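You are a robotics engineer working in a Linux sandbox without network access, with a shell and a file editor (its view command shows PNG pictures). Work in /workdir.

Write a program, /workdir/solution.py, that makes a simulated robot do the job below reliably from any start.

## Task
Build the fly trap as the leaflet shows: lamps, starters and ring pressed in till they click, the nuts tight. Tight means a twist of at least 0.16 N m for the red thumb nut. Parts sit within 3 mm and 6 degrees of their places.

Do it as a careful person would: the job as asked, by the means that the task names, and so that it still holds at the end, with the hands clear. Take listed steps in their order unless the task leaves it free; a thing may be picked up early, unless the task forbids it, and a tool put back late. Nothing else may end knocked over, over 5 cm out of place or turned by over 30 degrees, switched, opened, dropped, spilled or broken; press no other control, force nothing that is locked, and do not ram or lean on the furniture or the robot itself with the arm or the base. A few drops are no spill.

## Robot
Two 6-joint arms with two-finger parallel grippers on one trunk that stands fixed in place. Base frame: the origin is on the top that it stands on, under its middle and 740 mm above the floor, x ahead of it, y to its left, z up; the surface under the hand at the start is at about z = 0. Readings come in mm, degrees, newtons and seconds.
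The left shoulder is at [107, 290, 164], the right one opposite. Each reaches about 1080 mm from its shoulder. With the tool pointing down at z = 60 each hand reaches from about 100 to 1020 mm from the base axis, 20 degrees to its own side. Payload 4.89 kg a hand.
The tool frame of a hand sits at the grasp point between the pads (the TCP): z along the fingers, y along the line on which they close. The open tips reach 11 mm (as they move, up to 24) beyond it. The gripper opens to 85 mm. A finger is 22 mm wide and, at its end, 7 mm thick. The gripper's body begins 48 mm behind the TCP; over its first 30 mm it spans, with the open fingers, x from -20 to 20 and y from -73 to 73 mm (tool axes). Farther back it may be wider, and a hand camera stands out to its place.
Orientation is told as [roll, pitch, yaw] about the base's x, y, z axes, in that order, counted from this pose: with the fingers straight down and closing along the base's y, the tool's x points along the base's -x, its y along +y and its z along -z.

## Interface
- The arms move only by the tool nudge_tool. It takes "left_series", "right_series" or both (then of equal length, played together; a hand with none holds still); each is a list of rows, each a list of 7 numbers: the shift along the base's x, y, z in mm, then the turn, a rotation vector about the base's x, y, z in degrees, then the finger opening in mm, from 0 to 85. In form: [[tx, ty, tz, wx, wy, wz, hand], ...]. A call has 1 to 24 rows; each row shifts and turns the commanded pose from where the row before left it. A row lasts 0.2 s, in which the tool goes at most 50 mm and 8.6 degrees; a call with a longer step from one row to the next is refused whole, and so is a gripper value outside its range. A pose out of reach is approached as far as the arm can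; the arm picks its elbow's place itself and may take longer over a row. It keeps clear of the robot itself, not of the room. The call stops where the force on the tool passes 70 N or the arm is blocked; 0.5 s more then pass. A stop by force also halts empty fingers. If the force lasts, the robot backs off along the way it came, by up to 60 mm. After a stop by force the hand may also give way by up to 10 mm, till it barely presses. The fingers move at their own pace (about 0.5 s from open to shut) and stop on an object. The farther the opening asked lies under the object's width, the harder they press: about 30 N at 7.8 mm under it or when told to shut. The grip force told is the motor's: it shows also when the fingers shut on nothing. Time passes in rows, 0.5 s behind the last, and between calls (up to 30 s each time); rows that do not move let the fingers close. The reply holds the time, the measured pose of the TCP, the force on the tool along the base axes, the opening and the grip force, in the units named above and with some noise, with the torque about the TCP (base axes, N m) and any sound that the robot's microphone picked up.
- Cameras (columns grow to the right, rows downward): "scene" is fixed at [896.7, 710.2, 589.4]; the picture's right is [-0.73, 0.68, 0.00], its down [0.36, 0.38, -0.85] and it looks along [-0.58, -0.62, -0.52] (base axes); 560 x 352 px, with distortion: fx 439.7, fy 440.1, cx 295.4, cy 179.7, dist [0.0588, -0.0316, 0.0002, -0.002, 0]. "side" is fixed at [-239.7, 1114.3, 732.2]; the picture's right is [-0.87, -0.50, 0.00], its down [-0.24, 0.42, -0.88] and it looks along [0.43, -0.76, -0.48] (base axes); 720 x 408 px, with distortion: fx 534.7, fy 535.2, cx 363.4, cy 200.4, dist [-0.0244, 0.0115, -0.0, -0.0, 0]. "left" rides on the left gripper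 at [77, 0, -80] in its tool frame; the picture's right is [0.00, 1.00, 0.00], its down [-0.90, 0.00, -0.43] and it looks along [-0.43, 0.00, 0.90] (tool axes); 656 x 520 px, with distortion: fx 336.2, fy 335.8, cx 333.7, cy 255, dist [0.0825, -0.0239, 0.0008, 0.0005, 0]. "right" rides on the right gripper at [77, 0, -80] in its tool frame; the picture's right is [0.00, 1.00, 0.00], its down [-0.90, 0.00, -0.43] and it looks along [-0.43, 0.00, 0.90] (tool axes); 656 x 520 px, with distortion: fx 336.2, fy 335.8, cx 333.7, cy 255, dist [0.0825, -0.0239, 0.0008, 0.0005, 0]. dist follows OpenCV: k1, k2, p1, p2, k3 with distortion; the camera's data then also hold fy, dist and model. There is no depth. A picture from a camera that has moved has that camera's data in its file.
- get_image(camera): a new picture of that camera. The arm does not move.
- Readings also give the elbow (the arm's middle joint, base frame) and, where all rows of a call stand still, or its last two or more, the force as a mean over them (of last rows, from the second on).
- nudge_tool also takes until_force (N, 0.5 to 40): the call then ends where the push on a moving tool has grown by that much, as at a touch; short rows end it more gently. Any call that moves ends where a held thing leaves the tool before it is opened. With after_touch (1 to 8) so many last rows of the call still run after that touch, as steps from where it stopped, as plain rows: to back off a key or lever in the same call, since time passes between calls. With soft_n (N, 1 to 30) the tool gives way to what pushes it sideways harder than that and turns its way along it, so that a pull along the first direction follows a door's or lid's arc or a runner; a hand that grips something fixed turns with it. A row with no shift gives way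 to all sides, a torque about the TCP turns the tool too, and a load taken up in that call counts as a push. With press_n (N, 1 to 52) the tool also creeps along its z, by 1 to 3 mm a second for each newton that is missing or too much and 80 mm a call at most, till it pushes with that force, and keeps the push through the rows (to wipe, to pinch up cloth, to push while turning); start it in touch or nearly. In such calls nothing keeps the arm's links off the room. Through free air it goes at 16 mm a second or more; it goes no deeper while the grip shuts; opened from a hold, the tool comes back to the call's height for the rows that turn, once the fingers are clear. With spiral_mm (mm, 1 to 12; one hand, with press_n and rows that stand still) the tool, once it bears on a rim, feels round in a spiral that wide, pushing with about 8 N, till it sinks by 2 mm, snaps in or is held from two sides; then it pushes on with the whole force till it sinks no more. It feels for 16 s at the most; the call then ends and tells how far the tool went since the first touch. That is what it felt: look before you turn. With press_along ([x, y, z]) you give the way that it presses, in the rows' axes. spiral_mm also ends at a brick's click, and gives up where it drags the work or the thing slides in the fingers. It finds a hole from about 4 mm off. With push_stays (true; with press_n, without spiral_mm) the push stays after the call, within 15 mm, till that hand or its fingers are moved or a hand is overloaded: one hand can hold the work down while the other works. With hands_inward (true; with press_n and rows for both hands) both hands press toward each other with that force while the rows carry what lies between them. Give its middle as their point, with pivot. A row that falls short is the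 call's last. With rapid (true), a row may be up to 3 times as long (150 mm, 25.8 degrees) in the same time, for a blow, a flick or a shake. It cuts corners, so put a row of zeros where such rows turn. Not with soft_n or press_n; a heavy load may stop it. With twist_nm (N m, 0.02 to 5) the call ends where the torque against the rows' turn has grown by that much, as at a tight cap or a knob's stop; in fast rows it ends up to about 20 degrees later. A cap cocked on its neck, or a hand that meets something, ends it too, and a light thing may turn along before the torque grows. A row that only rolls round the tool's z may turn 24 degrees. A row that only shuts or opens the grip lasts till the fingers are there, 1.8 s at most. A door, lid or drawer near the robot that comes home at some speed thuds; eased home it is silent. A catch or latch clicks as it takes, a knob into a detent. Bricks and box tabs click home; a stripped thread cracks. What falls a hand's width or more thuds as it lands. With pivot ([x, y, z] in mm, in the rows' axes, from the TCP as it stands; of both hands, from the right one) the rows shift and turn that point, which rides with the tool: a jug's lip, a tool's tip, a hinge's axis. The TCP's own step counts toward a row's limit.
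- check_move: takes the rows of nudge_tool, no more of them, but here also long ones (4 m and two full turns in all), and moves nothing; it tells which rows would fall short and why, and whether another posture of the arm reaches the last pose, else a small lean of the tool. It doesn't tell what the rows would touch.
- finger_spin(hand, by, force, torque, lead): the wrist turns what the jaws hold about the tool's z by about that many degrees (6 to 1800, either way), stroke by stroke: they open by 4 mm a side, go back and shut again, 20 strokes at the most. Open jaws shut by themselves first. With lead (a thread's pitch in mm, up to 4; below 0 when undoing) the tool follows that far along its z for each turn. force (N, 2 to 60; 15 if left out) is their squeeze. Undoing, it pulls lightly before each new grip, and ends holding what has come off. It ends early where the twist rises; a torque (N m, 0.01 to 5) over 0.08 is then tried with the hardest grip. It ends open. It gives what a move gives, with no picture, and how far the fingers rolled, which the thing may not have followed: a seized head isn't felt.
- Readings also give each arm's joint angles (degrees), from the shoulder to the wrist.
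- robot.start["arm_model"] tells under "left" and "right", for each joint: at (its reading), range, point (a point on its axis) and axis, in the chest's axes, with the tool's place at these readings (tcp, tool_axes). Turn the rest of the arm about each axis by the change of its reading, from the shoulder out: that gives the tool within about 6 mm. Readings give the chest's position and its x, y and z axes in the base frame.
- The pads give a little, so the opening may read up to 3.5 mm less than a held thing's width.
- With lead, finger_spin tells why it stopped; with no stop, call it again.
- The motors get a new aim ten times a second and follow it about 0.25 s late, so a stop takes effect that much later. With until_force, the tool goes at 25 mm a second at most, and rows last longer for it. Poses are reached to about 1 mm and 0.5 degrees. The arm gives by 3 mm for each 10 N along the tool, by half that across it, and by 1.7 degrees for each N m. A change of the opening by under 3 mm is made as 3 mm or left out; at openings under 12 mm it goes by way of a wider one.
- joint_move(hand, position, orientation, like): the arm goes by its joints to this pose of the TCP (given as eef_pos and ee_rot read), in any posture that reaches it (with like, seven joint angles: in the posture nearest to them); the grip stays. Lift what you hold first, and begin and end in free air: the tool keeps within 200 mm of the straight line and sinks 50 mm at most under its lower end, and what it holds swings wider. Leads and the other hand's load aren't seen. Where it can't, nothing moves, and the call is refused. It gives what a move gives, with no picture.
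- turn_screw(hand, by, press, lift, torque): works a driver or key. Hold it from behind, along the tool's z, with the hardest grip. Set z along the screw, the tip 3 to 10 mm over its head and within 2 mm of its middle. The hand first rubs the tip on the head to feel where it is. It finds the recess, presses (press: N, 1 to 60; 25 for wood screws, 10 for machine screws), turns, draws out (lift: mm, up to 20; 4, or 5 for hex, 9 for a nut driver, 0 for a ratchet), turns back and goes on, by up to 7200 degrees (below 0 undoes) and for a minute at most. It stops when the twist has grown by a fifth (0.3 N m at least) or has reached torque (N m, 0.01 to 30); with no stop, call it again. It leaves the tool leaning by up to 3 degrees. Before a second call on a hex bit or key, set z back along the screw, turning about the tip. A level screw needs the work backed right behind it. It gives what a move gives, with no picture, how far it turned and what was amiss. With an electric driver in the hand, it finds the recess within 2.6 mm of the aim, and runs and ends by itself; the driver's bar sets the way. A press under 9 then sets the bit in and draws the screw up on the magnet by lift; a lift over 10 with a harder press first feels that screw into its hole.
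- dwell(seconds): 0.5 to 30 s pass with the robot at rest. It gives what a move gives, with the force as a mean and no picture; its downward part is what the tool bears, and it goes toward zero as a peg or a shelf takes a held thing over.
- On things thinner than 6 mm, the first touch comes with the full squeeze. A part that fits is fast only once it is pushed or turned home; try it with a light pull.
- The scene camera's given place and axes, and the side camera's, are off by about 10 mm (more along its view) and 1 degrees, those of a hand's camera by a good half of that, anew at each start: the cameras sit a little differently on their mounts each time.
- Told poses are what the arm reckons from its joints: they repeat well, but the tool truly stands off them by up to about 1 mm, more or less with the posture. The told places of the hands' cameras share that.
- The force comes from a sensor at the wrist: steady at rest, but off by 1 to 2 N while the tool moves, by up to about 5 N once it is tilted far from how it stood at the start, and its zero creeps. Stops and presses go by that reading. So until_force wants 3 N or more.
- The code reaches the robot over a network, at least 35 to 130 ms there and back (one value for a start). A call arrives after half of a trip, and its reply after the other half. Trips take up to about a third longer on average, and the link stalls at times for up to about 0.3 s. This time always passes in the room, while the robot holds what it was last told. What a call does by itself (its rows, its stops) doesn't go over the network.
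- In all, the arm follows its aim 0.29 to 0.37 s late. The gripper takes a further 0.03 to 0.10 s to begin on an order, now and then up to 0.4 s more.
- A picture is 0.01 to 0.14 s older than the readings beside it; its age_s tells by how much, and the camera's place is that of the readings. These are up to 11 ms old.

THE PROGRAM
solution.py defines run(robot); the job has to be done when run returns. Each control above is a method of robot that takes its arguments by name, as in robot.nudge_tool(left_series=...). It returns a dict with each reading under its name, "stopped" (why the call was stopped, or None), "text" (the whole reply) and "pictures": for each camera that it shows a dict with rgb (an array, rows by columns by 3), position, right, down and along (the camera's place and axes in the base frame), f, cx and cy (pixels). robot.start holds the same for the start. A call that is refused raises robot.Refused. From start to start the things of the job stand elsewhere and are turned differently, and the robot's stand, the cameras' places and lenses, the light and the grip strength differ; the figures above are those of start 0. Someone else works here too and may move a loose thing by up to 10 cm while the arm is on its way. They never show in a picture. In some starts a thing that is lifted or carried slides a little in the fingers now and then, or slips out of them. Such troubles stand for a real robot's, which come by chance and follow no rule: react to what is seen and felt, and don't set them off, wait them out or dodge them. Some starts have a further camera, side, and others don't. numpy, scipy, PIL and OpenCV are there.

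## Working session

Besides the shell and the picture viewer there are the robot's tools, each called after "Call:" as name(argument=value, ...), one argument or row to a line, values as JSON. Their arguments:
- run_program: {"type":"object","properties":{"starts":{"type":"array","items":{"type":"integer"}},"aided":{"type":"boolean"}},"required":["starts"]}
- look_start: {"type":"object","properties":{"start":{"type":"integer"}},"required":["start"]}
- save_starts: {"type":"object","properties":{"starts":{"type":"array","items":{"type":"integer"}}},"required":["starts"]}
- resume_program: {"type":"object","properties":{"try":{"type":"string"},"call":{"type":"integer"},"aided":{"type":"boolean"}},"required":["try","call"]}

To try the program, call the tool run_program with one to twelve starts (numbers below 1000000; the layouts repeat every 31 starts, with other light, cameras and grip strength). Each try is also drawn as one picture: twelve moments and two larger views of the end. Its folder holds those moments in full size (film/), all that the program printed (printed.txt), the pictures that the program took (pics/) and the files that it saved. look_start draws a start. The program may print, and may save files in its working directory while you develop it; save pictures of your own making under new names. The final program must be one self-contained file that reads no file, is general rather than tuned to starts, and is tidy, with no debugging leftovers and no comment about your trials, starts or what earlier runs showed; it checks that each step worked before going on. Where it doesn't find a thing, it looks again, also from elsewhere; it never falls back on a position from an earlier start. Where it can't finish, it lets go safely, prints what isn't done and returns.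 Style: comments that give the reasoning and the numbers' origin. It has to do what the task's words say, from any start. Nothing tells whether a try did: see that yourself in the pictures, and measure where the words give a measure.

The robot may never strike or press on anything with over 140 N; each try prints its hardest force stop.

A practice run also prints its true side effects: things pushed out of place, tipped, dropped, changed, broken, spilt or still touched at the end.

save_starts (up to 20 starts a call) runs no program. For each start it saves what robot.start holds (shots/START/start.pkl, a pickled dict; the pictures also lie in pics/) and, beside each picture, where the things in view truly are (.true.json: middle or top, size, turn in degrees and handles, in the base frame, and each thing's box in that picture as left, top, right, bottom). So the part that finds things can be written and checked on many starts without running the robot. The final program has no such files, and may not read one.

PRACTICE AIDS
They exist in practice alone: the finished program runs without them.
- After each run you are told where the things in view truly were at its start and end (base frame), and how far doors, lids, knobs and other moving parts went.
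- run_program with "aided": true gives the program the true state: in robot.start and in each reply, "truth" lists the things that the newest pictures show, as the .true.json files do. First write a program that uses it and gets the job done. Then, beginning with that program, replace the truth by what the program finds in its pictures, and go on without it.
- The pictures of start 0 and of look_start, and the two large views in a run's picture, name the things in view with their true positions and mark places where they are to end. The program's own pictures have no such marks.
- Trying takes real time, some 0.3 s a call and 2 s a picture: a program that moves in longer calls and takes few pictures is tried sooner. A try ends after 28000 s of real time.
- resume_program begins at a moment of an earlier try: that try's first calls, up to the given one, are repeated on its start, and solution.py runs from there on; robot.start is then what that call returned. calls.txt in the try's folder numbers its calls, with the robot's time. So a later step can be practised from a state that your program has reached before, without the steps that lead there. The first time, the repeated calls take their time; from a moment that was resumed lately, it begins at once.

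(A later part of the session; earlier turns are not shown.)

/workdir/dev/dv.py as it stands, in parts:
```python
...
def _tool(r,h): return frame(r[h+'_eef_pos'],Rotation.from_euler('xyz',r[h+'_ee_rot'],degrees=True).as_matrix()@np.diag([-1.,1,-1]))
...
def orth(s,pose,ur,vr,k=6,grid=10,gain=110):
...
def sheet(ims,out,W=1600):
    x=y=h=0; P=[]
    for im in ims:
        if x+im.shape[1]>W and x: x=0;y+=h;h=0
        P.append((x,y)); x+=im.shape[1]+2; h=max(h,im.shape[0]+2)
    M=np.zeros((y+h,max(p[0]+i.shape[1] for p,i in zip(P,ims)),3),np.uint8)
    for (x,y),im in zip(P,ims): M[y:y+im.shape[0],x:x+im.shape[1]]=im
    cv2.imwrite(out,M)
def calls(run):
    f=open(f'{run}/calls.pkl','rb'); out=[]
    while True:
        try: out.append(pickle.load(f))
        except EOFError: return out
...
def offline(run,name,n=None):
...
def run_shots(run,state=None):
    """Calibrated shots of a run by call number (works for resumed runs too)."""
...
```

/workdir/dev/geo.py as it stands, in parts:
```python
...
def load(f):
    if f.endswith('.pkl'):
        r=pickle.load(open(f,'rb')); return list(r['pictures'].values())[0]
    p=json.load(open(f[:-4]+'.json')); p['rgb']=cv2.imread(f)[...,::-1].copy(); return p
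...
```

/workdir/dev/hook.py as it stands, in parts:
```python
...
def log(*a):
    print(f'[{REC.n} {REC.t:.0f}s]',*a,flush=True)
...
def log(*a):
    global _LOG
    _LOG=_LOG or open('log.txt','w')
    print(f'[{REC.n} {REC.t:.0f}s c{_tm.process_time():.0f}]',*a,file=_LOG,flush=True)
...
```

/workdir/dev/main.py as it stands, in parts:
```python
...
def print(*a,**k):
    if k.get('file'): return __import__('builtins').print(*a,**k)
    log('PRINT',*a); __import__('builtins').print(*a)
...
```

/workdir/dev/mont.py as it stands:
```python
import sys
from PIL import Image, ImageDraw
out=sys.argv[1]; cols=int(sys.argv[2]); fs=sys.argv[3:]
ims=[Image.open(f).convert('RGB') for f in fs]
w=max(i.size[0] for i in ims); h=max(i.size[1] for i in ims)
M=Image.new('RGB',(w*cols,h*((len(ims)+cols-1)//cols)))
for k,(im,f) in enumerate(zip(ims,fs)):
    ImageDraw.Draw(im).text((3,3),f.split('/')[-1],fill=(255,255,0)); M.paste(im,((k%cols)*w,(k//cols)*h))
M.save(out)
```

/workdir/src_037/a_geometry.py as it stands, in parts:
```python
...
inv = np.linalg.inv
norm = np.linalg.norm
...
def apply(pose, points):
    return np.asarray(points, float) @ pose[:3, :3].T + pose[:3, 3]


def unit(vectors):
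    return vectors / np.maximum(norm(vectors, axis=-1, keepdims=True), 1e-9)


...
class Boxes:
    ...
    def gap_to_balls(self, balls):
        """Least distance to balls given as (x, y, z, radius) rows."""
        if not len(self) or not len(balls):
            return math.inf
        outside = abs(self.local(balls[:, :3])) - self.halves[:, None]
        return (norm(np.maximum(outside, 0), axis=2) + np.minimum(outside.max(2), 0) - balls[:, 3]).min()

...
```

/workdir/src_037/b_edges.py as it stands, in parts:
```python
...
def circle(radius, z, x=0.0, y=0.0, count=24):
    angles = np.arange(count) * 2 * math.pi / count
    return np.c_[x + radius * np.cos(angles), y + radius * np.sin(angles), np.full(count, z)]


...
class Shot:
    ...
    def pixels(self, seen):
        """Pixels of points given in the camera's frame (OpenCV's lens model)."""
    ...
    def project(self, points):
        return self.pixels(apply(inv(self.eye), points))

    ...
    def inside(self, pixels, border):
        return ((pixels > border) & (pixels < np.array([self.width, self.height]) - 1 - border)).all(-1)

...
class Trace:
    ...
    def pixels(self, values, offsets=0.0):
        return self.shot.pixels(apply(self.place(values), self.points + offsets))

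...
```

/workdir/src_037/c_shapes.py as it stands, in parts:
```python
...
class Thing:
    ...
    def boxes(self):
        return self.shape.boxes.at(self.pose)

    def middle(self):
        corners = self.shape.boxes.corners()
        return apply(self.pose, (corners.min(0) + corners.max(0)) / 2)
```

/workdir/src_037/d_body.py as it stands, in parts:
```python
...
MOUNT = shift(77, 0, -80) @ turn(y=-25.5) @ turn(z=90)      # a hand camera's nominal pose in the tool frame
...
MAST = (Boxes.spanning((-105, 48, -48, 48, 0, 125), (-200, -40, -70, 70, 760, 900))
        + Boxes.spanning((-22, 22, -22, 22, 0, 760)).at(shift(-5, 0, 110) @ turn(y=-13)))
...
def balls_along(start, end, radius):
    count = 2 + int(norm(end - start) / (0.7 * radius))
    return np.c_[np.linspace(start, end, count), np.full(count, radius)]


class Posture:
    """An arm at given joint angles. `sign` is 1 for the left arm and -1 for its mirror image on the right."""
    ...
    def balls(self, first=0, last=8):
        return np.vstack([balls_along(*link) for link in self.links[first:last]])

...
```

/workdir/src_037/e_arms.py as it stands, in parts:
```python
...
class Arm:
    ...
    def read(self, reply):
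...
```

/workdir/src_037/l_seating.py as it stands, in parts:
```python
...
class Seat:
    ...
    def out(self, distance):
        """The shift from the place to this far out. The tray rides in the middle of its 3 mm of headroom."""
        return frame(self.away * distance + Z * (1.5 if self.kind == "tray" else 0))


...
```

```bash
cd /workdir && cat > tmp/q.py <<'EOF'
exec(open('/workdir/dev/dv.py').read())
for run in sys.argv[1:]:
    C=calls('runs/'+run); out=[]; last=None
    for n,c in enumerate(C):
        t=[t for t in c[2].get('truth',[]) or [] if 'nut' in t['name']]
        if t and 160<t[0]['centre'][2]<175:
            near=c[0]=='finger_spin' and norm(np.array(c[2][c[1]['hand']+'_eef_pos'][:2])-t[0]['centre'][:2])<10
            if near or t[0]['yaw']!=last:
                out.append(f"{n}:{'S%s/%s/%d'%(c[1]['torque'],c[2]['fingers rolled'],c[2]['strokes']) if near else c[0][:3]}={t[0]['yaw']:.0f}")
            last=t[0]['yaw']
    print(run,' '.join(out))
EOF
python tmp/q.py $(ls runs | grep ^037_)
```

```text
037_start43 709:nud=129 710:S0.25/1050.0/7=164 711:S0.25/900.0/6=-15 712:S0.25/228.0/4=105 713:S0.25/0.0/2=102 746:nud=103 837:fin=102 856:nud=103 858:S0.2/0.0/2=104 860:S0.25/0.0/2=99 862:S0.3/0.0/2=97 864:S0.35/5.0/2=92 866:S0.45/60.0/1=91 868:S0.6/60.0/1=90
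037_start44 
037_start45 801:nud=-87 802:S0.25/1050.0/7=-56 803:S0.25/900.0/6=126 804:S0.25/229.0/4=-109 805:S0.25/0.0/2=-111 845:fin=-112 867:S0.2/0.0/2=-110 869:S0.25/0.0/2=-116 871:S0.3/6.0/2=-128 873:S0.35/0.0/2=-133 875:S0.45/60.0/1=-134 877:S0.6/60.0/1=-135
037_start46 810:nud=-164 818:S0.25/1040.0/7=-124 819:S0.25/900.0/6=56 820:S0.25/228.0/4=169 821:S0.25/0.0/2=166 843:S0.2/0.0/2=163 845:S0.25/0.0/2=161 847:S0.3/0.0/2=159 849:S0.35/0.0/2=159 851:S0.45/60.0/1=158 853:S0.6/60.0/1=157 895:nud=158
037_start62 834:nud=38 835:S0.25/1040.0/7=84 836:S0.25/1080.0/7=85 837:S0.25/416.0/9=3 838:S0.25/0.0/2=3 860:S0.2/0.0/2=3 862:S0.25/0.0/2=3 864:S0.3/0.0/2=3 866:S0.35/60.0/1=2 868:S0.45/60.0/1=2 870:S0.6/60.0/1=1
037_start63 870:nud=168 871:S0.25/1040.0/7=-154 872:S0.25/900.0/6=26 873:S0.25/227.0/4=139 874:S0.25/0.0/2=136 895:S0.2/0.0/2=135 897:S0.25/0.0/2=135 899:S0.3/60.0/3=134 901:S0.35/60.0/1=133 903:S0.45/60.0/1=133 905:S0.6/60.0/1=132
037_start64 891:nud=-141 892:nud=-130 898:nud=-131 899:S0.25/1060.0/7=-113 900:S0.25/900.0/6=67 901:S0.25/277.0/4=145 902:S0.25/0.0/2=143 924:S0.2/0.0/2=134 926:S0.25/0.0/2=132 928:S0.3/0.0/2=131 930:S0.35/0.0/2=129 932:S0.45/0.0/2=126 934:S0.6/60.0/1=124
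037_start65 729:nud=-156 730:S0.25/1050.0/7=-131 731:S0.25/1080.0/7=-135 732:S0.25/34.0/2=176 733:S0.25/0.0/2=174 863:S0.2/0.0/2=167 865:S0.25/0.0/2=163 867:S0.3/0.0/2=163 869:S0.35/0.0/2=162 871:S0.45/60.0/1=162 873:S0.6/60.0/2=161
037_start66 
037_start67 792:nud=47 799:nud=46 800:S0.25/1040.0/7=86 801:S0.25/900.0/6=-94 802:S0.25/227.0/4=25 803:S0.25/0.0/2=21 863:S0.2/0.0/2=12 865:S0.25/0.0/2=11 867:S0.3/0.0/2=11 869:S0.35/60.0/1=10 871:S0.45/60.0/2=10 873:S0.6/60.0/2=9
037_start68 865:nud=48 866:nud=47 873:S0.25/1040.0/7=86 874:S0.25/1080.0/7=86 875:S0.25/181.0/4=11 876:S0.25/0.0/2=11 897:S0.2/1.0/2=11 899:S0.25/0.0/2=11 901:S0.3/1.0/2=11 903:S0.35/60.0/2=10 905:S0.45/60.0/1=9 907:S0.6/60.0/1=8
037_start69 842:nud=127 843:S0.25/1060.0/7=153 844:S0.25/1080.0/7=153 845:S0.25/29.0/2=104 846:S0.25/0.0/2=100 894:fin=99 913:nud=100 915:S0.2/1.0/2=98 917:S0.25/0.0/2=95 919:S0.3/60.0/3=94 921:S0.35/31.0/3=94 923:S0.45/60.0/1=93 925:S0.6/60.0/1=93
```

```bash
cd /workdir && cat > tmp/q.py <<'EOF'
exec(open('/workdir/dev/dv.py').read())
run=sys.argv[1]; C=calls('runs/'+run)
for n in range(int(sys.argv[2]),int(sys.argv[3])):
    c=C[n]
    if c[0]!='nudge_tool': continue
    h='left' if 'left_series' in c[1] else 'right'; r=c[2]
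    print(n,h,len(c[1][h+'_series']),c[1].get('until_force'),r[h+'_eef_pos'],r[h+'_ee_rot'],r[h+'_opening'],r[h+'_ft_force'],(r['stopped'] or '')[:40])
EOF
python tmp/q.py 037_start66 88 126; grep "fit_" runs/037_start66/log.txt | sed -n 1,12p | cut -c1-170; ls runs/037_start66/ | grep "c0[01]" | tail -22 | tr '\n' ' '
```

```text
89 left 1 None [159.2, 87.3, 338.5] [-0.5, 14.7, -0.3] 17.2 [0.4, -0.2, 0.0] 
91 left 13 None [196.8, -18.3, 88.6] [0.2, 0.2, -92.4] 17.2 [0.0, 0.4, 0.4] 
92 left 2 None [196.9, -18.2, 88.9] [0.3, 0.1, -92.3] 17.2 [0.0, 0.5, 0.1] 
94 left 3 None [196.4, -18.2, 57.2] [0.0, -0.2, -92.3] 17.2 [0.3, -0.2, -0.2] 
95 left 7 6 [196.3, -18.3, 42.8] [0.0, -0.2, -92.3] 17.6 [0.0, 0.5, 0.9] stopped in row 6 (left hand): the force 
96 left 4 None [196.3, -18.2, 89.9] [-0.1, 0.1, -92.7] 17.2 [0.3, -0.1, -0.6] 
98 left 13 None [411.6, 346.1, 422.0] [0.1, 0.4, -27.3] 17.2 [0.0, -0.1, -0.4] 
99 right 1 None [411.3, -346.3, 423.4] [-0.2, -0.1, 56.6] 18.0 [0.1, 0.6, -0.4] 
101 right 13 None [196.5, -17.9, 90.0] [0.0, 0.0, 87.3] 18.0 [0.3, -0.1, -0.2] 
102 right 2 None [196.4, -17.9, 90.0] [0.1, -0.1, 87.2] 18.0 [0.1, 0.3, -0.6] 
104 right 3 None [196.0, -17.1, 57.8] [0.1, -0.1, 87.3] 18.0 [-0.1, 0.0, 0.3] 
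105 right 7 6 [196.2, -17.0, 43.1] [0.1, -0.1, 87.8] 18.0 [0.1, 0.2, 0.8] stopped in row 6 (right hand): the force
106 right 4 None [196.1, -17.3, 90.1] [0.0, -0.2, 87.2] 18.0 [0.7, 0.2, -1.1] 
108 right 13 None [411.3, -345.8, 421.9] [-0.2, 0.0, 24.2] 18.0 [0.0, 0.2, -1.1] 
110 left 21 None [155.4, -59.5, 89.7] [-0.2, 0.1, 177.2] 17.2 [-0.2, 0.7, 0.1] 
111 left 2 None [155.9, -59.5, 89.8] [-0.1, 0.1, 177.3] 17.2 [0.0, 0.2, 0.0] 
113 left 3 None [156.6, -59.6, 58.1] [-0.1, 0.0, 177.3] 17.2 [0.6, 0.3, 0.2] 
114 left 8 6 [156.7, -60.8, 43.1] [-0.2, 0.0, 177.3] 17.6 [-0.4, 0.1, 1.5] stopped in row 7 (left hand): the force 
115 left 4 None [156.0, -58.9, 89.7] [0.2, -0.1, 177.3] 17.2 [-0.3, -0.2, -0.5] 
117 left 14 None [411.5, 346.4, 422.8] [0.0, -0.1, -90.1] 17.2 [0.0, -0.3, -0.3] 
119 right 21 None [158.1, 27.1, 88.7] [-0.2, 0.1, 177.6] 18.0 [0.3, -0.1, -0.5] 
120 right 2 None [158.5, 27.0, 89.0] [-0.3, 0.1, 177.5] 18.0 [0.1, 0.0, -0.1] 
122 right 3 None [159.1, 27.7, 56.8] [-0.1, 0.0, 177.0] 18.0 [0.3, 0.5, 0.5] 
123 right 7 6 [159.2, 28.5, 43.5] [-0.1, 0.0, 177.0] 18.0 [-0.1, 0.3, 0.7] stopped in row 6 (right hand): the force
124 right 4 None [159.8, 26.8, 89.8] [0.1, -0.2, 177.5] 18.0 [0.0, 0.7, -1.0] 
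[75 86s c13]     fit_resting < look_again [75] [0.98] 150 [-0.83  0.75  0.17  0.05  0.04  0.09] 62
[93 111s c15]     fit_resting < look_again [93] [0.73] 221 [ 0.29  0.43  0.36 -0.01  0.02 -0.17] 71
[103 126s c16]     fit_resting < look_again [103] [0.71] 213 [-0.39  0.83  0.31  0.01 -0.    0.09] 55
[112 141s c18]     fit_resting < look_again [112] [0.77] 187 [ 0.2  -0.75 -0.28 -0.03  0.01 -0.07] 47
[121 156s c19]     fit_resting < look_again [121] [0.68] 183 [-1.04  0.37 -0.2   0.01  0.03 -0.22] 48
[130 170s c21]     fit_resting < look_again [130] [0.95] 213 [ 1.05 -0.72  0.16  0.03  0.01  0.14] 103
[137 181s c22]     fit_resting < look_again [137] [0.96] 219 [ 0.64  0.43 -0.45 -0.02  0.06  0.13] 104
[146 195s c23]     fit_resting < look_again [146] [0.93] 228 [-0.57  0.45  0.06  0.02 -0.03 -0.07] 89
[153 205s c25]     fit_resting < look_again [153] [0.96] 205 [ 0.04  0.01  0.16 -0.01  0.02  0.26] 95
[160 215s c26]     fit_resting < look_again [160] [0.92] 213 [ 0.15 -0.12 -0.31  0.04  0.   -0.05] 93
[169 229s c28]     fit_resting < look_again [169] [0.89] 233 [ 0.09 -0.54  0.21 -0.01 -0.    0.05] 87
[176 242s c29]     fit_resting < look_again [176] [0.95] 179 [-0.07  0.25  0.04 -0.02  0.04  0.25] 86
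c0036_left.png c0042_right.png c0046_right.png c0050_right.png c0054_right.png c0058_right.png c0062_right.png c0066_left.png c0070_right.png c0075_right.png c0088_left.png c0093_left.png c0103_right.png c0112_left.png c0121_right.png c0130_left.png c0137_left.png c0146_right.png c0153_right.png c0160_right.png c0169_left.png c0176_left.png 
```

```bash
cd /workdir && python dev/mont.py tmp/m.png 2 runs/037_start66/c0088_left.png runs/037_start66/c0093_left.png runs/037_start66/c0130_left.png runs/037_start66/c0075_right.png
```

```text
(no output)
```

View /workdir/tmp/m.png

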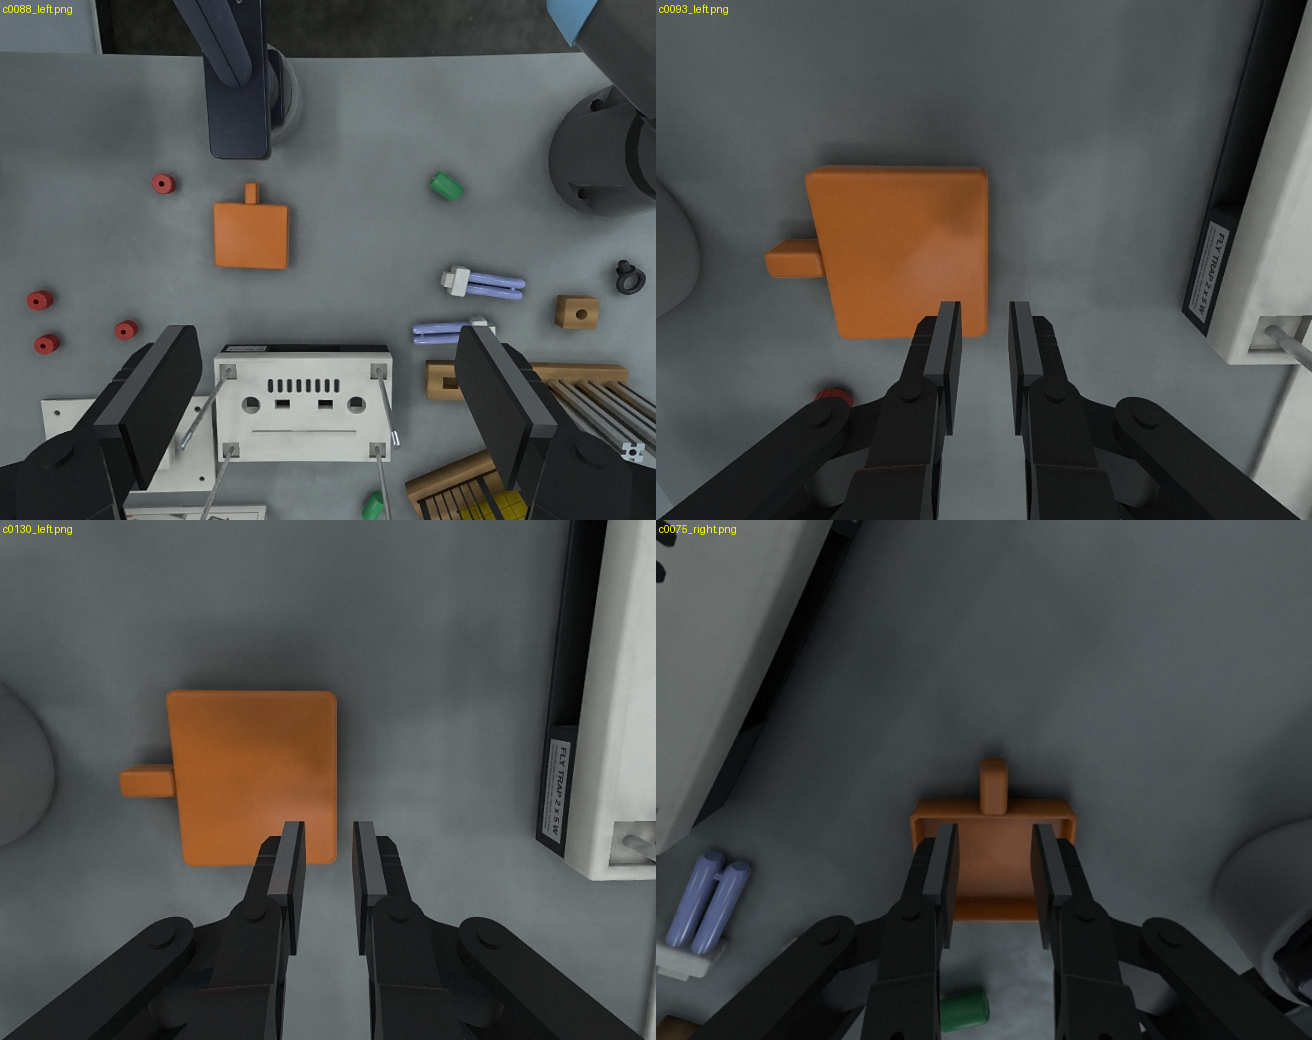

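```bash
cd /workdir && cat > tmp/q2.py <<'EOF'
exec(open('/workdir/dev/dv.py').read())
C=calls('runs/037_start44')
for n in (119,120,121,123,144,145,146,147,148,149):
    r=C[n][2]
    if 'right_joint angles' in r: print(n,C[n][0],r['right_joint angles'],r['right_elbow'],r['right_eef_pos'],'L',r['left_joint angles'])
shop=offline('037_start44','trouble121'); print(shop.wall); p=shop.right.posture
for l in p.links: print(l[0].round(),l[1].round(),l[2])
for t in shop.things: print(t.kind,t.middle().round(),round(t.boxes().gap_to_balls(p.balls(1)))) if t.boxes().gap_to_balls(p.balls(1))<120 else 0
print('mast',MAST.gap_to_balls(p.balls(1)))
EOF
python tmp/q2.py; head -3 runs/037_start44/log.txt; ls runs/037_start44/film | head -20
```

```text
119 nudge_tool [134.9, 5.0, 0.0, 70.0, 75.0, 89.9, -100.1] [29.0, -398.9, 587.0] [-399.0, -149.6, 447.3] L [59.8, 3.9, 0.0, 130.4, 134.3, 90.2, -120.0]
121 nudge_tool [146.7, -2.9, 0.0, 54.9, 77.3, 85.1, -83.8] [74.1, -437.9, 588.1] [-427.1, -285.2, 654.3] L [59.8, 3.9, 0.0, 130.4, 134.3, 90.2, -120.0]
123 nudge_tool [146.7, -2.9, 0.0, 54.9, 77.3, 85.1, -83.8] [74.1, -437.9, 588.1] [-427.2, -285.2, 654.4] L [59.8, 3.9, 0.0, 130.4, 134.3, 90.2, -120.0]
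144 nudge_tool [146.7, -2.9, 0.0, 54.9, 77.3, 85.1, -83.9] [74.1, -437.9, 588.1] [-426.8, -285.0, 654.3] L [-9.9, -19.9, 0.0, 94.9, 75.0, 90.1, -99.7]
145 nudge_tool [146.7, -2.9, 0.0, 54.9, 77.2, 85.1, -83.9] [74.1, -437.9, 588.1] [-426.6, -285.0, 654.3] L [-9.9, -19.9, 0.0, 94.9, 75.0, 90.0, -99.5]
147 nudge_tool [144.0, -3.0, 0.0, 54.9, 76.5, 84.1, -85.4] [74.1, -439.0, 588.1] [-419.4, -268.1, 653.0] L [-10.0, -19.9, 0.0, 94.9, 75.0, 90.0, -99.5]
149 nudge_tool [108.9, -6.8, 0.0, 27.8, 106.6, 87.0, -10.3] [69.9, -469.8, 585.9] [-188.8, -146.6, 1032.5] L [-9.9, -19.9, 0.0, 94.9, 75.0, 90.0, -99.5]
-640.0
[  60. -420.   14.] [  60. -420.  174.] 66
[  38. -453.  164.] [ -20. -541.  164.] 62
[ -16. -535.  164.] [   2. -547.  588.] 52
[  -2. -553.  588.] [  72. -440.  588.] 60
[  74. -438.  588.] [-184. -268.  830.] 42
[-175. -254.  830.] [-254. -374.  830.] 43
[-239. -384.  821.] [-329. -325.  873.] 43
[-321. -328.  891.] [-366. -310.  791.] 43
mast 140.8537480155679
[70 74s c13] wall -640.0 base [325.19  -0.13   0.08] -0.022587402727569126
[70 74s c13]    roof [ 412. -262.   11.]
[70 74s c13]    easel [ 596. -273.  130.]
00_0s.png
01_36s.png
02_93s.png
03_137s.png
04_202s.png
05_289s.png
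06_450s.png
07_628s.png
08_779s.png
09_913s.png
10_1127s.png
11_1309s.png
```

View /workdir/runs/037_start44/film.png

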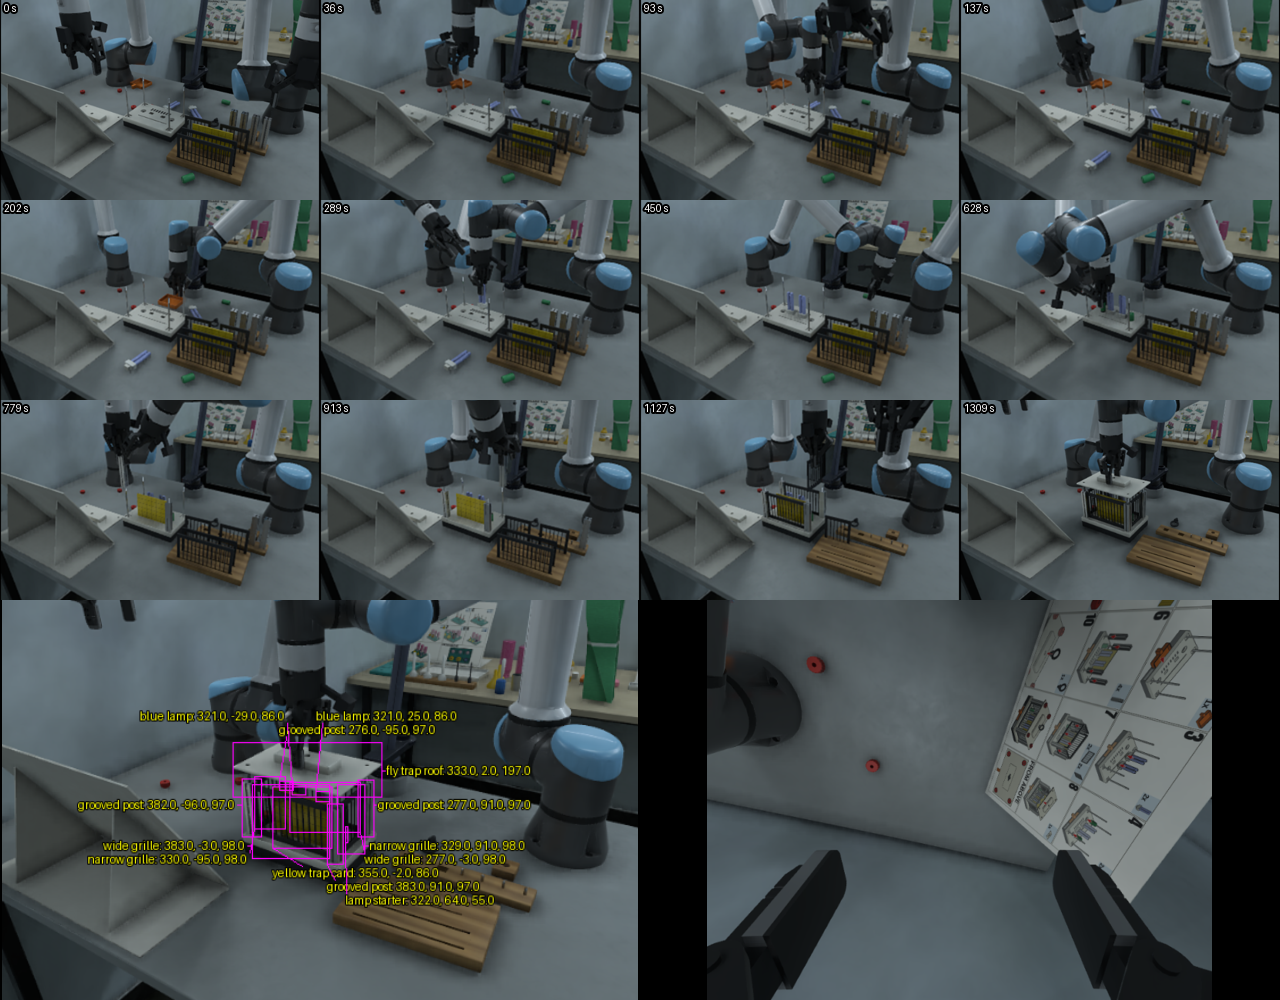

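```bash
cd /workdir && grep -H "wall" runs/037_*/log.txt runs/030_*/log.txt runs/026_*/log.txt | sed 's/log.txt.*wall//; s/runs.//' | awk '{print $1,$2,$4,$5,$6}' | tr -d '[' | column -c 160; grep -l "leant" runs/0[23]*/log.txt; cat > tmp/q3.py <<'EOF'
exec(open('/workdir/dev/dv.py').read())
S=run_shots('037_start44'); ims=[]
for n in S.numbers:
    s=S[n]; p=s.project(np.array([[300,-620,0.]]))
    if s.inside(p,20)[0] and (inv(s.eye)@[300,-620,0,1])[2]>50 and len(ims)<2:
        print(n); ims.append(orth(s,np.eye(4),(-100,700),(-760,-400),k=1,grid=50))
s=S[S.numbers[0]]; ims.append(orth(s,np.eye(4),(-100,700),(400,800),k=1,grid=50))
sheet(ims,'tmp/m.png',1700)
EOF
python tmp/q3.py
```

```text
runs/037_start44/log.txt
runs/037_start62/log.txt
70
165bash: column: command not found
```

View /workdir/tmp/m.png

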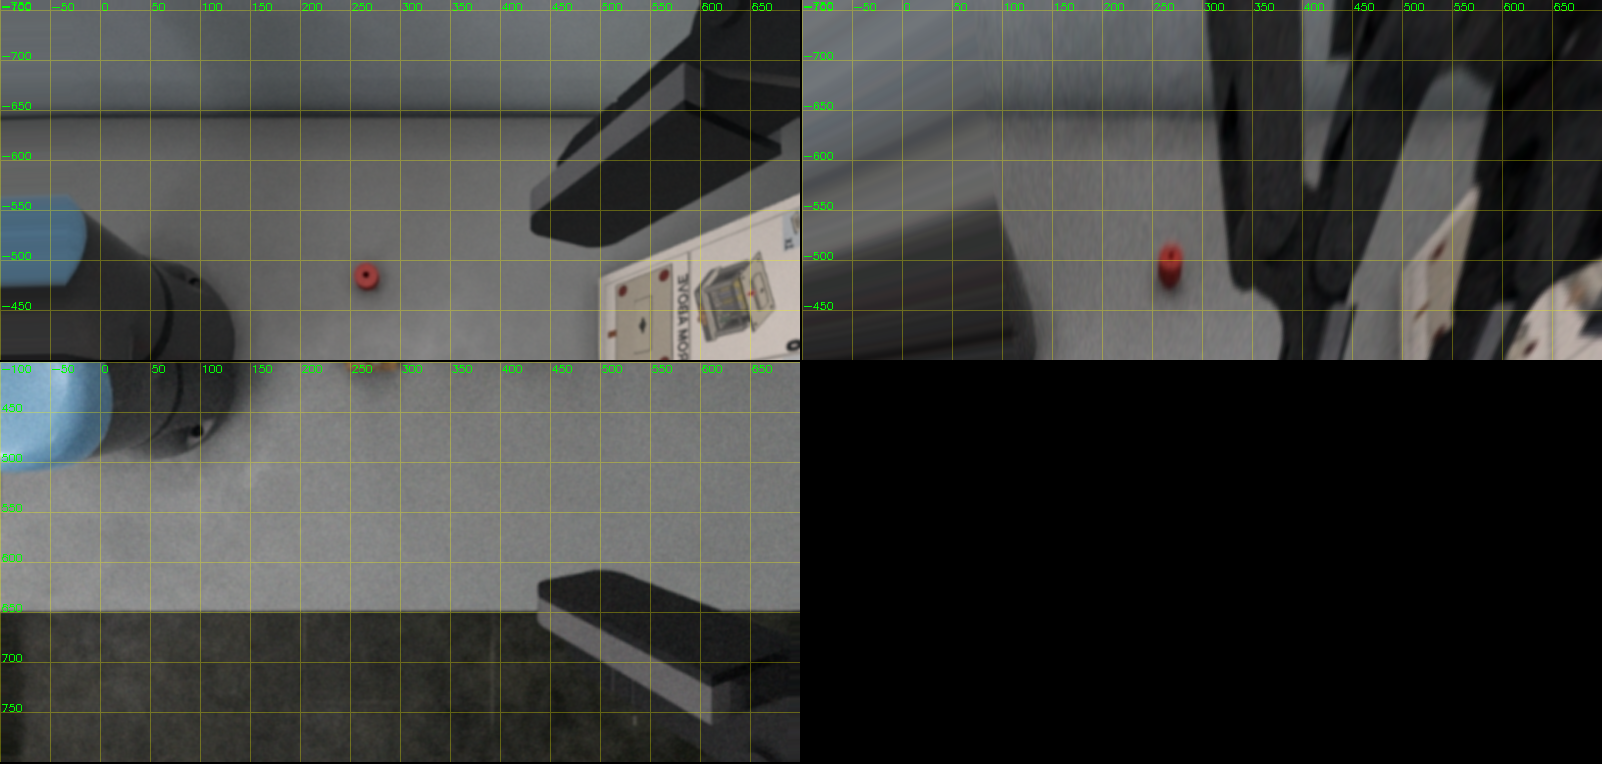

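```bash
cd /workdir && grep -B3 -A3 "leant" runs/037_start62/log.txt | cut -c1-200 | head -20; head -1 runs/037_start62/log.txt; cat > tmp/q2.py <<'EOF'
exec(open('/workdir/dev/dv.py').read())
import re
C=calls('runs/037_start62')
for n,c in enumerate(C):
    if 'leant' in c[2].get('text',''):
        for m in (n-2,n):
            r=C[m][2]; print(m,C[m][0],r.get('right_joint angles'),r.get('right_eef_pos'),'L',r.get('left_joint angles'))
        print([l for l in c[2]['text'].split('\n') if 'leant' in l])
print(C[0][2].keys())
C=calls('runs/037_start44'); print(C[121][2]['text'][-900:])
EOF
python tmp/q2.py; python dev/mont.py tmp/m.png 2 runs/037_start44/film/04_202s.png runs/037_start44/film/03_137s.png; ls runs/037_start44/pics | head
```

```text
[727 1272s c78] STATE before16 727
[735 1292s c79]     fit_resting < look_again [735] [0.97] 75 [ 0.79  1.09 -0.05  0.   -0.    3.09] 34
[739 1299s c79]   picked left 23.7 cost 1.0 F [1.9 0.1 0.3]
[743 1310s c80]   > right nudge_tool ['the right upper arm leant on something, up to 9 N']
[745 1320s c80]   hover left watched True [ 52.6  -93.45 208.16  -0.28   0.15 179.78]
[749 1322s c81]     fit_trap < place_trap [747] [0.61 0.96 0.   0.   0.   0.  ] 235 [-0.22 -0.25  0.07  0.03  0.04  0.  ] 120
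[749 1322s c81]     fit_trap < sight [749] [0.93 0.77 0.68 0.89 0.   0.03] 514 [ 0.63 -1.    1.47 -0.19 -0.22  0.1 ] 178
[70 72s c12] wall -636.0 base [374.73  -0.31   0.03] -0.014422771516321441
741 nudge_tool [135.1, 5.0, 0.0, 70.0, 74.9, 90.0, -99.7] [-399.6, -150.6, 446.8] L [43.1, 13.0, 0.0, 95.8, 120.5, 92.6, 12.9]
743 nudge_tool [120.1, -0.7, 0.0, 28.3, 113.1, 78.8, -45.6] [-308.3, -146.3, 1016.9] L [43.1, 13.0, 0.0, 95.7, 120.5, 92.6, 12.8]
['the right upper arm leant on something, up to 9 N']
dict_keys(['stopped', 'text', 'time', 'left_eef_pos', 'left_ee_rot', 'left_ft_force', 'left_wrist_torque', 'left_opening', 'left_gripper_force', 'left_joint angles', 'left_elbow', 'right_eef_pos', 'right_ee_rot', 'right_ft_force', 'right_wrist_torque', 'right_opening', 'right_gripper_force', 'right_joint angles', 'right_elbow', 'chest position', 'chest axes', 'truth', 'arm_model'])
rot: [-0.1, 0.2, -179.8]
left_ft_force: [0.6, 0.1, -0.9]
left_wrist_torque: [0.01, 0.1, 0.03]
left_opening: 13.9
left_gripper_force: 31.0
left_joint angles: [59.8, 3.9, 0.0, 130.4, 134.3, 90.2, -120.0]
left_elbow: [69.0, 391.1, 588.0]
right_eef_pos: [-427.1, -285.2, 654.3]
right_ee_rot: [-24.8, -7.0, -126.8]
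right_ft_force: [0.1, 0.8, 1.1]
right_wrist_torque: [-0.17, -0.09, 0.04]
right_opening: 84.7
right_gripper_force: 0.0
right_joint angles: [146.7, -2.9, 0.0, 54.9, 77.3, 85.1, -83.8]
right_elbow: [74.1, -437.9, 588.1]
right joints allow a turn about the tool's z of: [250.0, -90.0]
the right upper arm leant on something, up to 39 N
chest position: [-0.1, -0.1, 164.1]
chest axes: [[1.0, 0.0, 0.0001], [0.0, 1.0, -0.0002], [-0.0001, 0.0002, 1.0]]
stops so far: 1
stopped in row 12 (right hand): the arm was blocked (upper arm on something outside); the commanded pose is now the measured one
000_left.json
000_left.png
000_right.json
000_right.png
000_scene.json
000_scene.png
000_side.json
000_side.png
007_left.json
007_left.png
```

View /workdir/start0/pics/000_side.png

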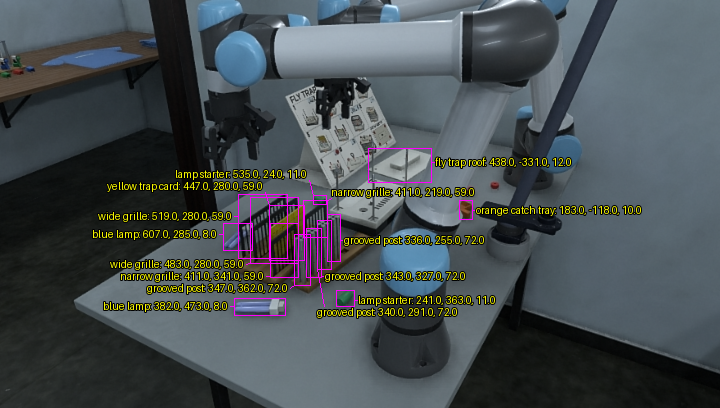

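```bash
cd /workdir && cat > tmp/q2.py <<'EOF'
exec(open('/workdir/dev/dv.py').read())
import re
rows=[]
for run in sorted(glob.glob('runs/026_*')+glob.glob('runs/030_*')+glob.glob('runs/037_*')):
    m=re.findall(r'wall (-?[\d.]+)',open(run+'/log.txt').read())
    if not m: continue
    wall=float(m[-1])-12; last=None
    for n,c in enumerate(calls(run)):
        j=c[2].get('right_joint angles')
        if j is None or j==last: continue
        last=j; p=Posture(-1,np.delete(j,2))
        for k in range(1,8):
            b=balls_along(*p.links[k]); i=(b[:,1]-b[:,3]).argmin(); g=b[i,1]-b[i,3]-wall
            if g<60: rows.append((k,round(g/5)*5,round(b[i,0]/50)*50,round(b[i,2]/50)*50,round(j[0]/10)*10,'leant' in c[2].get('text',''),round(wall/50)*50))
import collections
best={}
for k,g,x,z,pan,l,w in rows:
    key=(k,x,z,pan,l); best[key]=min(best.get(key,(99,0)),(g,w))
for key,g in sorted(best.items(),key=lambda e:(e[0][0],e[1]))[:400]:
    if g[0]<=45 or key[4]: print(key,g,end='; ')
EOF
python tmp/q2.py
```

```text
(1, 0, 150, 150, True) (50, -650); (1, -50, 150, 140, True) (55, -650); (2, 0, 600, 150, True) (55, -650); (2, 0, 600, 140, True) (55, -650); (3, 0, 550, 80, False) (25, -650); (3, -50, 550, 40, False) (30, -600); (3, -50, 550, 50, False) (35, -600); (3, -100, 550, 20, False) (35, -550); (3, 0, 600, 150, True) (40, -650); (3, 0, 600, 140, True) (40, -650); (3, -50, 550, 20, False) (40, -550); (3, -100, 550, 10, False) (40, -550); (3, 0, 600, 40, False) (40, -550); (3, -100, 550, 40, False) (45, -650); (3, -50, 600, 20, False) (45, -550); (3, -50, 550, 10, False) (45, -550); (3, -50, 600, 10, False) (45, -550); (3, 50, 600, 40, False) (45, -550); (3, 0, 600, 20, False) (45, -550); (4, 0, 550, 80, False) (45, -650); (4, -50, 550, 40, False) (45, -600); (4,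 350, 300, -10, False) (45, -550); (5, 350, 300, -10, False) (30, -550); (5, 300, 250, -10, False) (30, -550); (5, 350, 350, -10, False) (35, -550); (5, 300, 300, -10, False) (35, -550); (5, 300, 350, -40, False) (40, -700); (5, 300, 300, -40, False) (40, -700); (5, 300, 250, -40, False) (40, -700); (5, 300, 650, -10, False) (40, -550); (5, 200, 600, -10, False) (45, -550); (7, 300, 300, -60, False) (45, -700); 
```

```bash
cd /workdir && cat > tmp/q3.py <<'EOF'
exec(open('/workdir/dev/dv.py').read())
cands=[]
for run in ('037_start44','037_start66'):
    S=run_shots(run)
    for n in S.numbers:
        r=S.reply(n-1)
        if 'left_joint angles' not in r: continue
        tool=_tool(r,[l for l in pickle.load(open(f'runs/{run}/shots.pkl','rb')) if l[0]==n][0][1]); eye=tool@MOUNT
        for h,sg in (('left',1),('right',-1)):
            p=Posture(sg,np.delete(r[h+'_joint angles'],2))
            for k,e in ((1,1),(3,0)):
                tip=p.links[k][e]; ax=unit(p.links[k][1]-p.links[k][0]); q=apply(inv(eye),tip)
                if q[2]>200 and abs(q[0]/q[2])<0.6 and -0.55<q[1]/q[2]<0.1: cands.append((abs(unit(tip-eye[:3,3])@ax)+q[2]/3000,k,run,n,p))
ims=[]
for kk in (1,3):
    for sc,k,run,n,p in sorted([c for c in cands if c[1]==kk],key=lambda c:c[0])[:2]:
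        s=run_shots(run)[n]; im=np.clip(s.rgb**0.7*130,0,255).astype(np.uint8)[...,::-1].copy()
        for b in p.balls(0,5):
            q=apply(inv(s.eye),b[:3])
            if q[2]>100: c=s.pixels(q); cv2.circle(im,(int(c[0]),int(c[1])),int(336*b[3]/q[2]),(0,255,255),1)
        ims.append(im); print(sc,k,run,n)
sheet(ims,'tmp/m.png',1400)
EOF
python tmp/q3.py
```

```text
0.1679363596460263 1 037_start44 550
0.16796094425080693 1 037_start44 555
```

View /workdir/tmp/m.png

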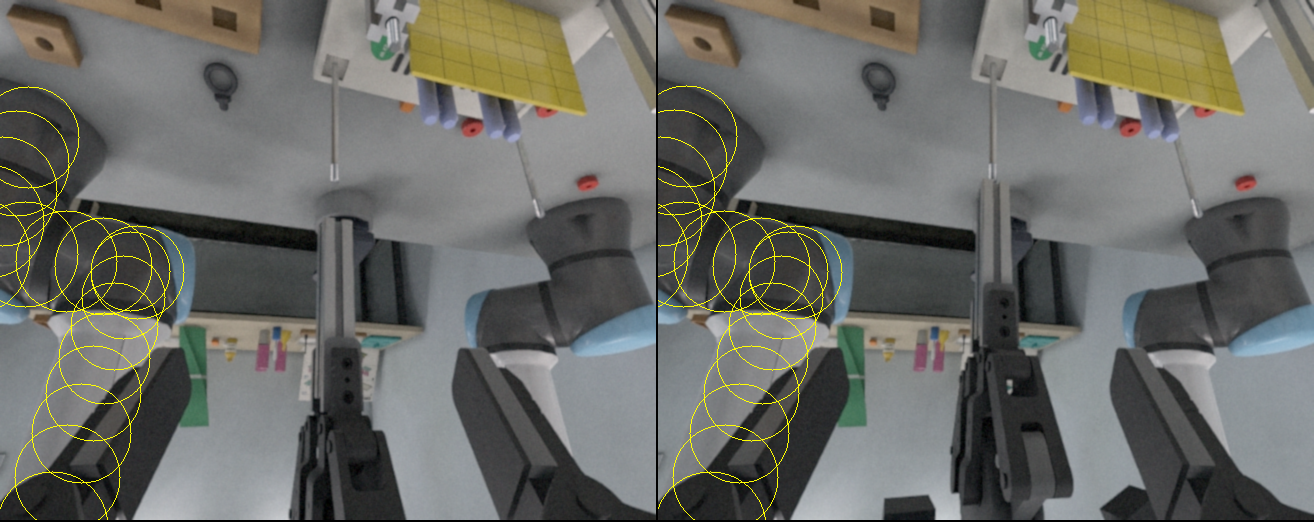

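```bash
cd /workdir && for r in 44 68; do grep -v "STATE\|heard\|twist" runs/037_start$r/log.txt | sed -n '/SEAT 14/,/SEAT 15/p' | cut -c1-190 | head -34; echo; done
```

```text
[737 1211s c92] SEAT 14 roof build_in real 1706
[739 1214s c93]   > right nudge_tool ['hardest press of base, trunk or arm so far: 84 N']
[740 1216s c93]   > left nudge_tool ['hardest press of base, trunk or arm so far: 84 N']
[742 1218s c93]   > left nudge_tool ['hardest press of base, trunk or arm so far: 84 N']
[743 1220s c93]   > left nudge_tool ['hardest press of base, trunk or arm so far: 84 N']
[744 1220s c93]     fit_resting < look_again [744] [0.96] 337 [-1.23 -0.09 -0.15  0.03 -0.08  0.05] 169
[745 1221s c93]   > left nudge_tool ['hardest press of base, trunk or arm so far: 84 N']
[746 1223s c93]   > left nudge_tool ['hardest press of base, trunk or arm so far: 84 N']
[747 1225s c93]   > left nudge_tool ['hardest press of base, trunk or arm so far: 84 N']
[748 1227s c93]   > left nudge_tool ['hardest press of base, trunk or arm so far: 84 N']
[748 1227s c93]   picked left 44.1 cost 0.0 F [ 0.2  0.1 -2.1]
[750 1231s c93]   > left nudge_tool ['hardest press of base, trunk or arm so far: 84 N']
[751 1233s c93]   > right nudge_tool ['hardest press of base, trunk or arm so far: 84 N']
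[753 1236s c93]   > right nudge_tool ['hardest press of base, trunk or arm so far: 84 N']
[754 1240s c93]   > right nudge_tool ['hardest press of base, trunk or arm so far: 84 N']
[754 1240s c93]   hover left watched True [ -0.13  -0.18 207.29  -0.11   0.16   0.05]
[755 1241s c93]   > left nudge_tool ['hardest press of base, trunk or arm so far: 84 N']
[757 1242s c93]   > right nudge_tool ['hardest press of base, trunk or arm so far: 84 N']
[758 1242s c93]     fit_trap < place_trap [756] [0. 0. 0. 0. 0.] 0 [0. 0. 0. 0. 0. 0.] 0
[758 1242s c94]     fit_trap < sight [758] [0.81 1.   1.   0.55 0.55] 309 [-0.33  0.12 -0.22  0.09 -0.01  0.08] 58
[758 1242s c94]     fit_held < measure_grip [756, 758] [0.45 0.47] 571 [ 2.12 -0.05 -1.13  0.02 -0.72  0.  ] 38
[759 1247s c96]   > left nudge_tool ['hardest press of base, trunk or arm so far: 84 N']
[760 1248s c96]   > left nudge_tool ['hardest press of base, trunk or arm so far: 84 N']
[762 1249s c96]   > right nudge_tool ['hardest press of base, trunk or arm so far: 84 N']
[763 1249s c96]     fit_trap < place_trap [761] [0. 0. 0. 0. 0.] 0 [0. 0. 0. 0. 0. 0.] 0
[763 1249s c96]     fit_trap < sight [763] [0.63 0.   0.   0.81 0.42] 266 [ 0.24 -0.17 -0.61  0.02 -0.02 -0.13] 41
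[763 1249s c96]     fit_held < measure_grip [761, 763] [0.38 0.4 ] 597 [ 0.36 -0.02 -0.21  0.03 -0.15 -0.04] 14
[764 1253s c98]   > left nudge_tool ['hardest press of base, trunk or arm so far: 84 N']
[765 1256s c98]   > left nudge_tool ['hardest press of base, trunk or arm so far: 84 N', 'stopped in row 14 (left hand): touch']
[765 1256s c98]    stop on way to 11: out 13.5 [  0.02  -0.26 166.53   0.1   -0.14   0.16] F [ 0.4  0.2 -1.3]
[766 1257s c98]   > left nudge_tool ['hardest press of base, trunk or arm so far: 84 N']
[767 1259s c98]   > left nudge_tool ['hardest press of base, trunk or arm so far: 84 N', 'stopped in row 6 (left hand): touch']
[767 1259s c98]    stop on way to 11: out 12.7 [ -0.28  -0.47 165.73   0.1   -0.14   0.16] F [ 0.4  0.6 -2. ]
[768 1260s c98]   > left nudge_tool ['hardest press of base, trunk or arm so far: 84 N']

[638 980s c69] SEAT 14 roof build_in real 1486
[643 985s c69]     fit_resting < look_again [643] [0.98] 387 [-0.29  1.1   0.73  0.   -0.    0.02] 205
[647 992s c69]   picked right 44.1 cost 0.0 F [ 0.4  0.4 -2.3]
[655 1008s c70]   hover right watched True [  0.04  -0.33 207.96   0.08  -0.43 179.81]
[659 1011s c70]     fit_trap < place_trap [657] [0. 0. 0. 0. 0.] 0 [0. 0. 0. 0. 0. 0.] 0
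[659 1011s c70]     fit_trap < sight [659] [0.59 0.83 0.53 1.   0.  ] 284 [-1.45 -0.37  0.46  0.02 -0.01  0.19] 61
[659 1011s c70]     fit_held < measure_grip [657, 659] [0.93 0.71] 584 [-0.24  0.05 -0.03  0.    0.02  0.03] 226
[664 1017s c72]     fit_trap < place_trap [662] [0. 0. 0. 0. 0.] 0 [0. 0. 0. 0. 0. 0.] 0
[664 1017s c72]     fit_trap < sight [664] [0.47 0.79 0.45 0.   0.  ] 225 [-1.58 -0.36  0.24  0.01 -0.04  0.15] 34
[664 1017s c72]     fit_held < measure_grip [662, 664] [0.93 0.65] 574 [-0.03  0.02  0.03 -0.    0.06  0.05] 206
[666 1023s c74]    stop on way to 11: out 14.6 [ -0.24   0.87 167.56   0.08  -0.31 179.76] F [ 1.11 -0.79 -1.9 ]
[668 1026s c74]    stop on way to 11: out 13.8 [  -0.83   -0.68  166.76   -0.7    -0.16 -179.84] F [ 1.12  0.11 -2.49]
[670 1028s c74]    stop on way to 11: out 12.7 [   0.03   -0.02  165.66    0.4    -0.95 -179.94] F [ 0.72  0.01 -2.5 ]
[672 1031s c74]    stop on way to 11: out 13.8 [  0.02  -0.07 166.76  -0.39  -0.47 179.96] F [ 1.32  0.01 -2.69]
[674 1034s c74]    stop on way to 11: out 14.4 [  0.07  -0.98 167.36  -0.24  -0.47 179.96] F [-1.19  1.51 -1.4 ]
[676 1036s c74]    stop on way to 11: out 15.1 [   0.61    0.07  168.07   -0.23   -0.01 -179.94] F [ 0.61  0.61 -1.69]
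[678 1039s c74]    stop on way to 11: out 16.5 [   0.95   -0.99  169.46   -0.39   -0.16 -179.94] F [ 0.71 -0.09 -2.2 ]
[680 1041s c74]    stop on way to 11: out 16.2 [  0.65   0.67 169.17   0.39   0.32 179.96] F [ 1.31 -0.29 -1.99]
[682 1044s c74]    stop on way to 11: out 14.1 [ -0.73  -0.82 167.06  -0.55  -0.62 179.76] F [ 1.41  0.21 -1.99]
[684 1047s c74]    stop on way to 11: out 15.3 [   0.86   -0.38  168.27   -0.08   -0.16 -179.84] F [ 0.91  0.01 -2.29]
[686 1050s c74]    stop on way to 11: out 16.7 [   1.85   -0.39  169.67   -0.08   -0.16 -179.84] F [ 1.21  0.31 -2.29]
[688 1052s c74]    stop on way to 11: out 17.7 [   2.79   -0.34  170.68   -0.23   -0.01 -179.74] F [ 0.91  0.31 -1.99]
[690 1054s c74]    stop on way to 11: out 18.0 [   2.94    1.76  170.99    0.24    0.31 -179.74] F [ 1.12 -0.29 -2.59]
[692 1058s c74]    stop on way to 11: out 14.7 [   0.36   -0.83  167.66   -0.07   -0.64 -179.54] F [ 1.51 -0.09 -2.29]
[693 1059s c74] build_in:2362 / put_in:2060 / slide_home:1977
[693 1059s c74] PRINT roof: the roof does not go in
[698 1063s c74]   hover right watched True [  0.72  -0.04 208.07   0.08  -0.47 179.86]
[702 1065s c74]     fit_trap < place_trap [700] [0. 0. 0. 0. 0.] 0 [0. 0. 0. 0. 0. 0.] 0
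[702 1065s c74]     fit_trap < sight [702] [0.61 0.83 0.54 1.   0.  ] 283 [-1.41 -0.37  0.44  0.03 -0.02  0.17] 62
[702 1065s c74]     fit_held < measure_grip [700, 702] [0.93 0.8 ] 585 [-0.06 -0.09 -0.03 -0.04  0.07  0.02] 246
[707 1070s c74]     fit_trap < place_trap [705] [0. 0. 0. 0. 0.] 0 [0. 0. 0. 0. 0. 0.] 0
[707 1070s c75]     fit_trap < sight [707] [0.44 0.8  0.45 0.   0.  ] 221 [-1.63 -0.31  0.25  0.04 -0.02  0.09] 33
[707 1070s c75]     fit_held < measure_grip [705, 707] [0.94 0.67] 575 [ 0.05 -0.03  0.06  0.02  0.04  0.01] 212
[711 1080s c76]    stop on way to -5: out 0.5 [ -0.09   0.01 153.53  -0.27  -0.14 179.99] F [ 1.21  0.01 -2.29]
```

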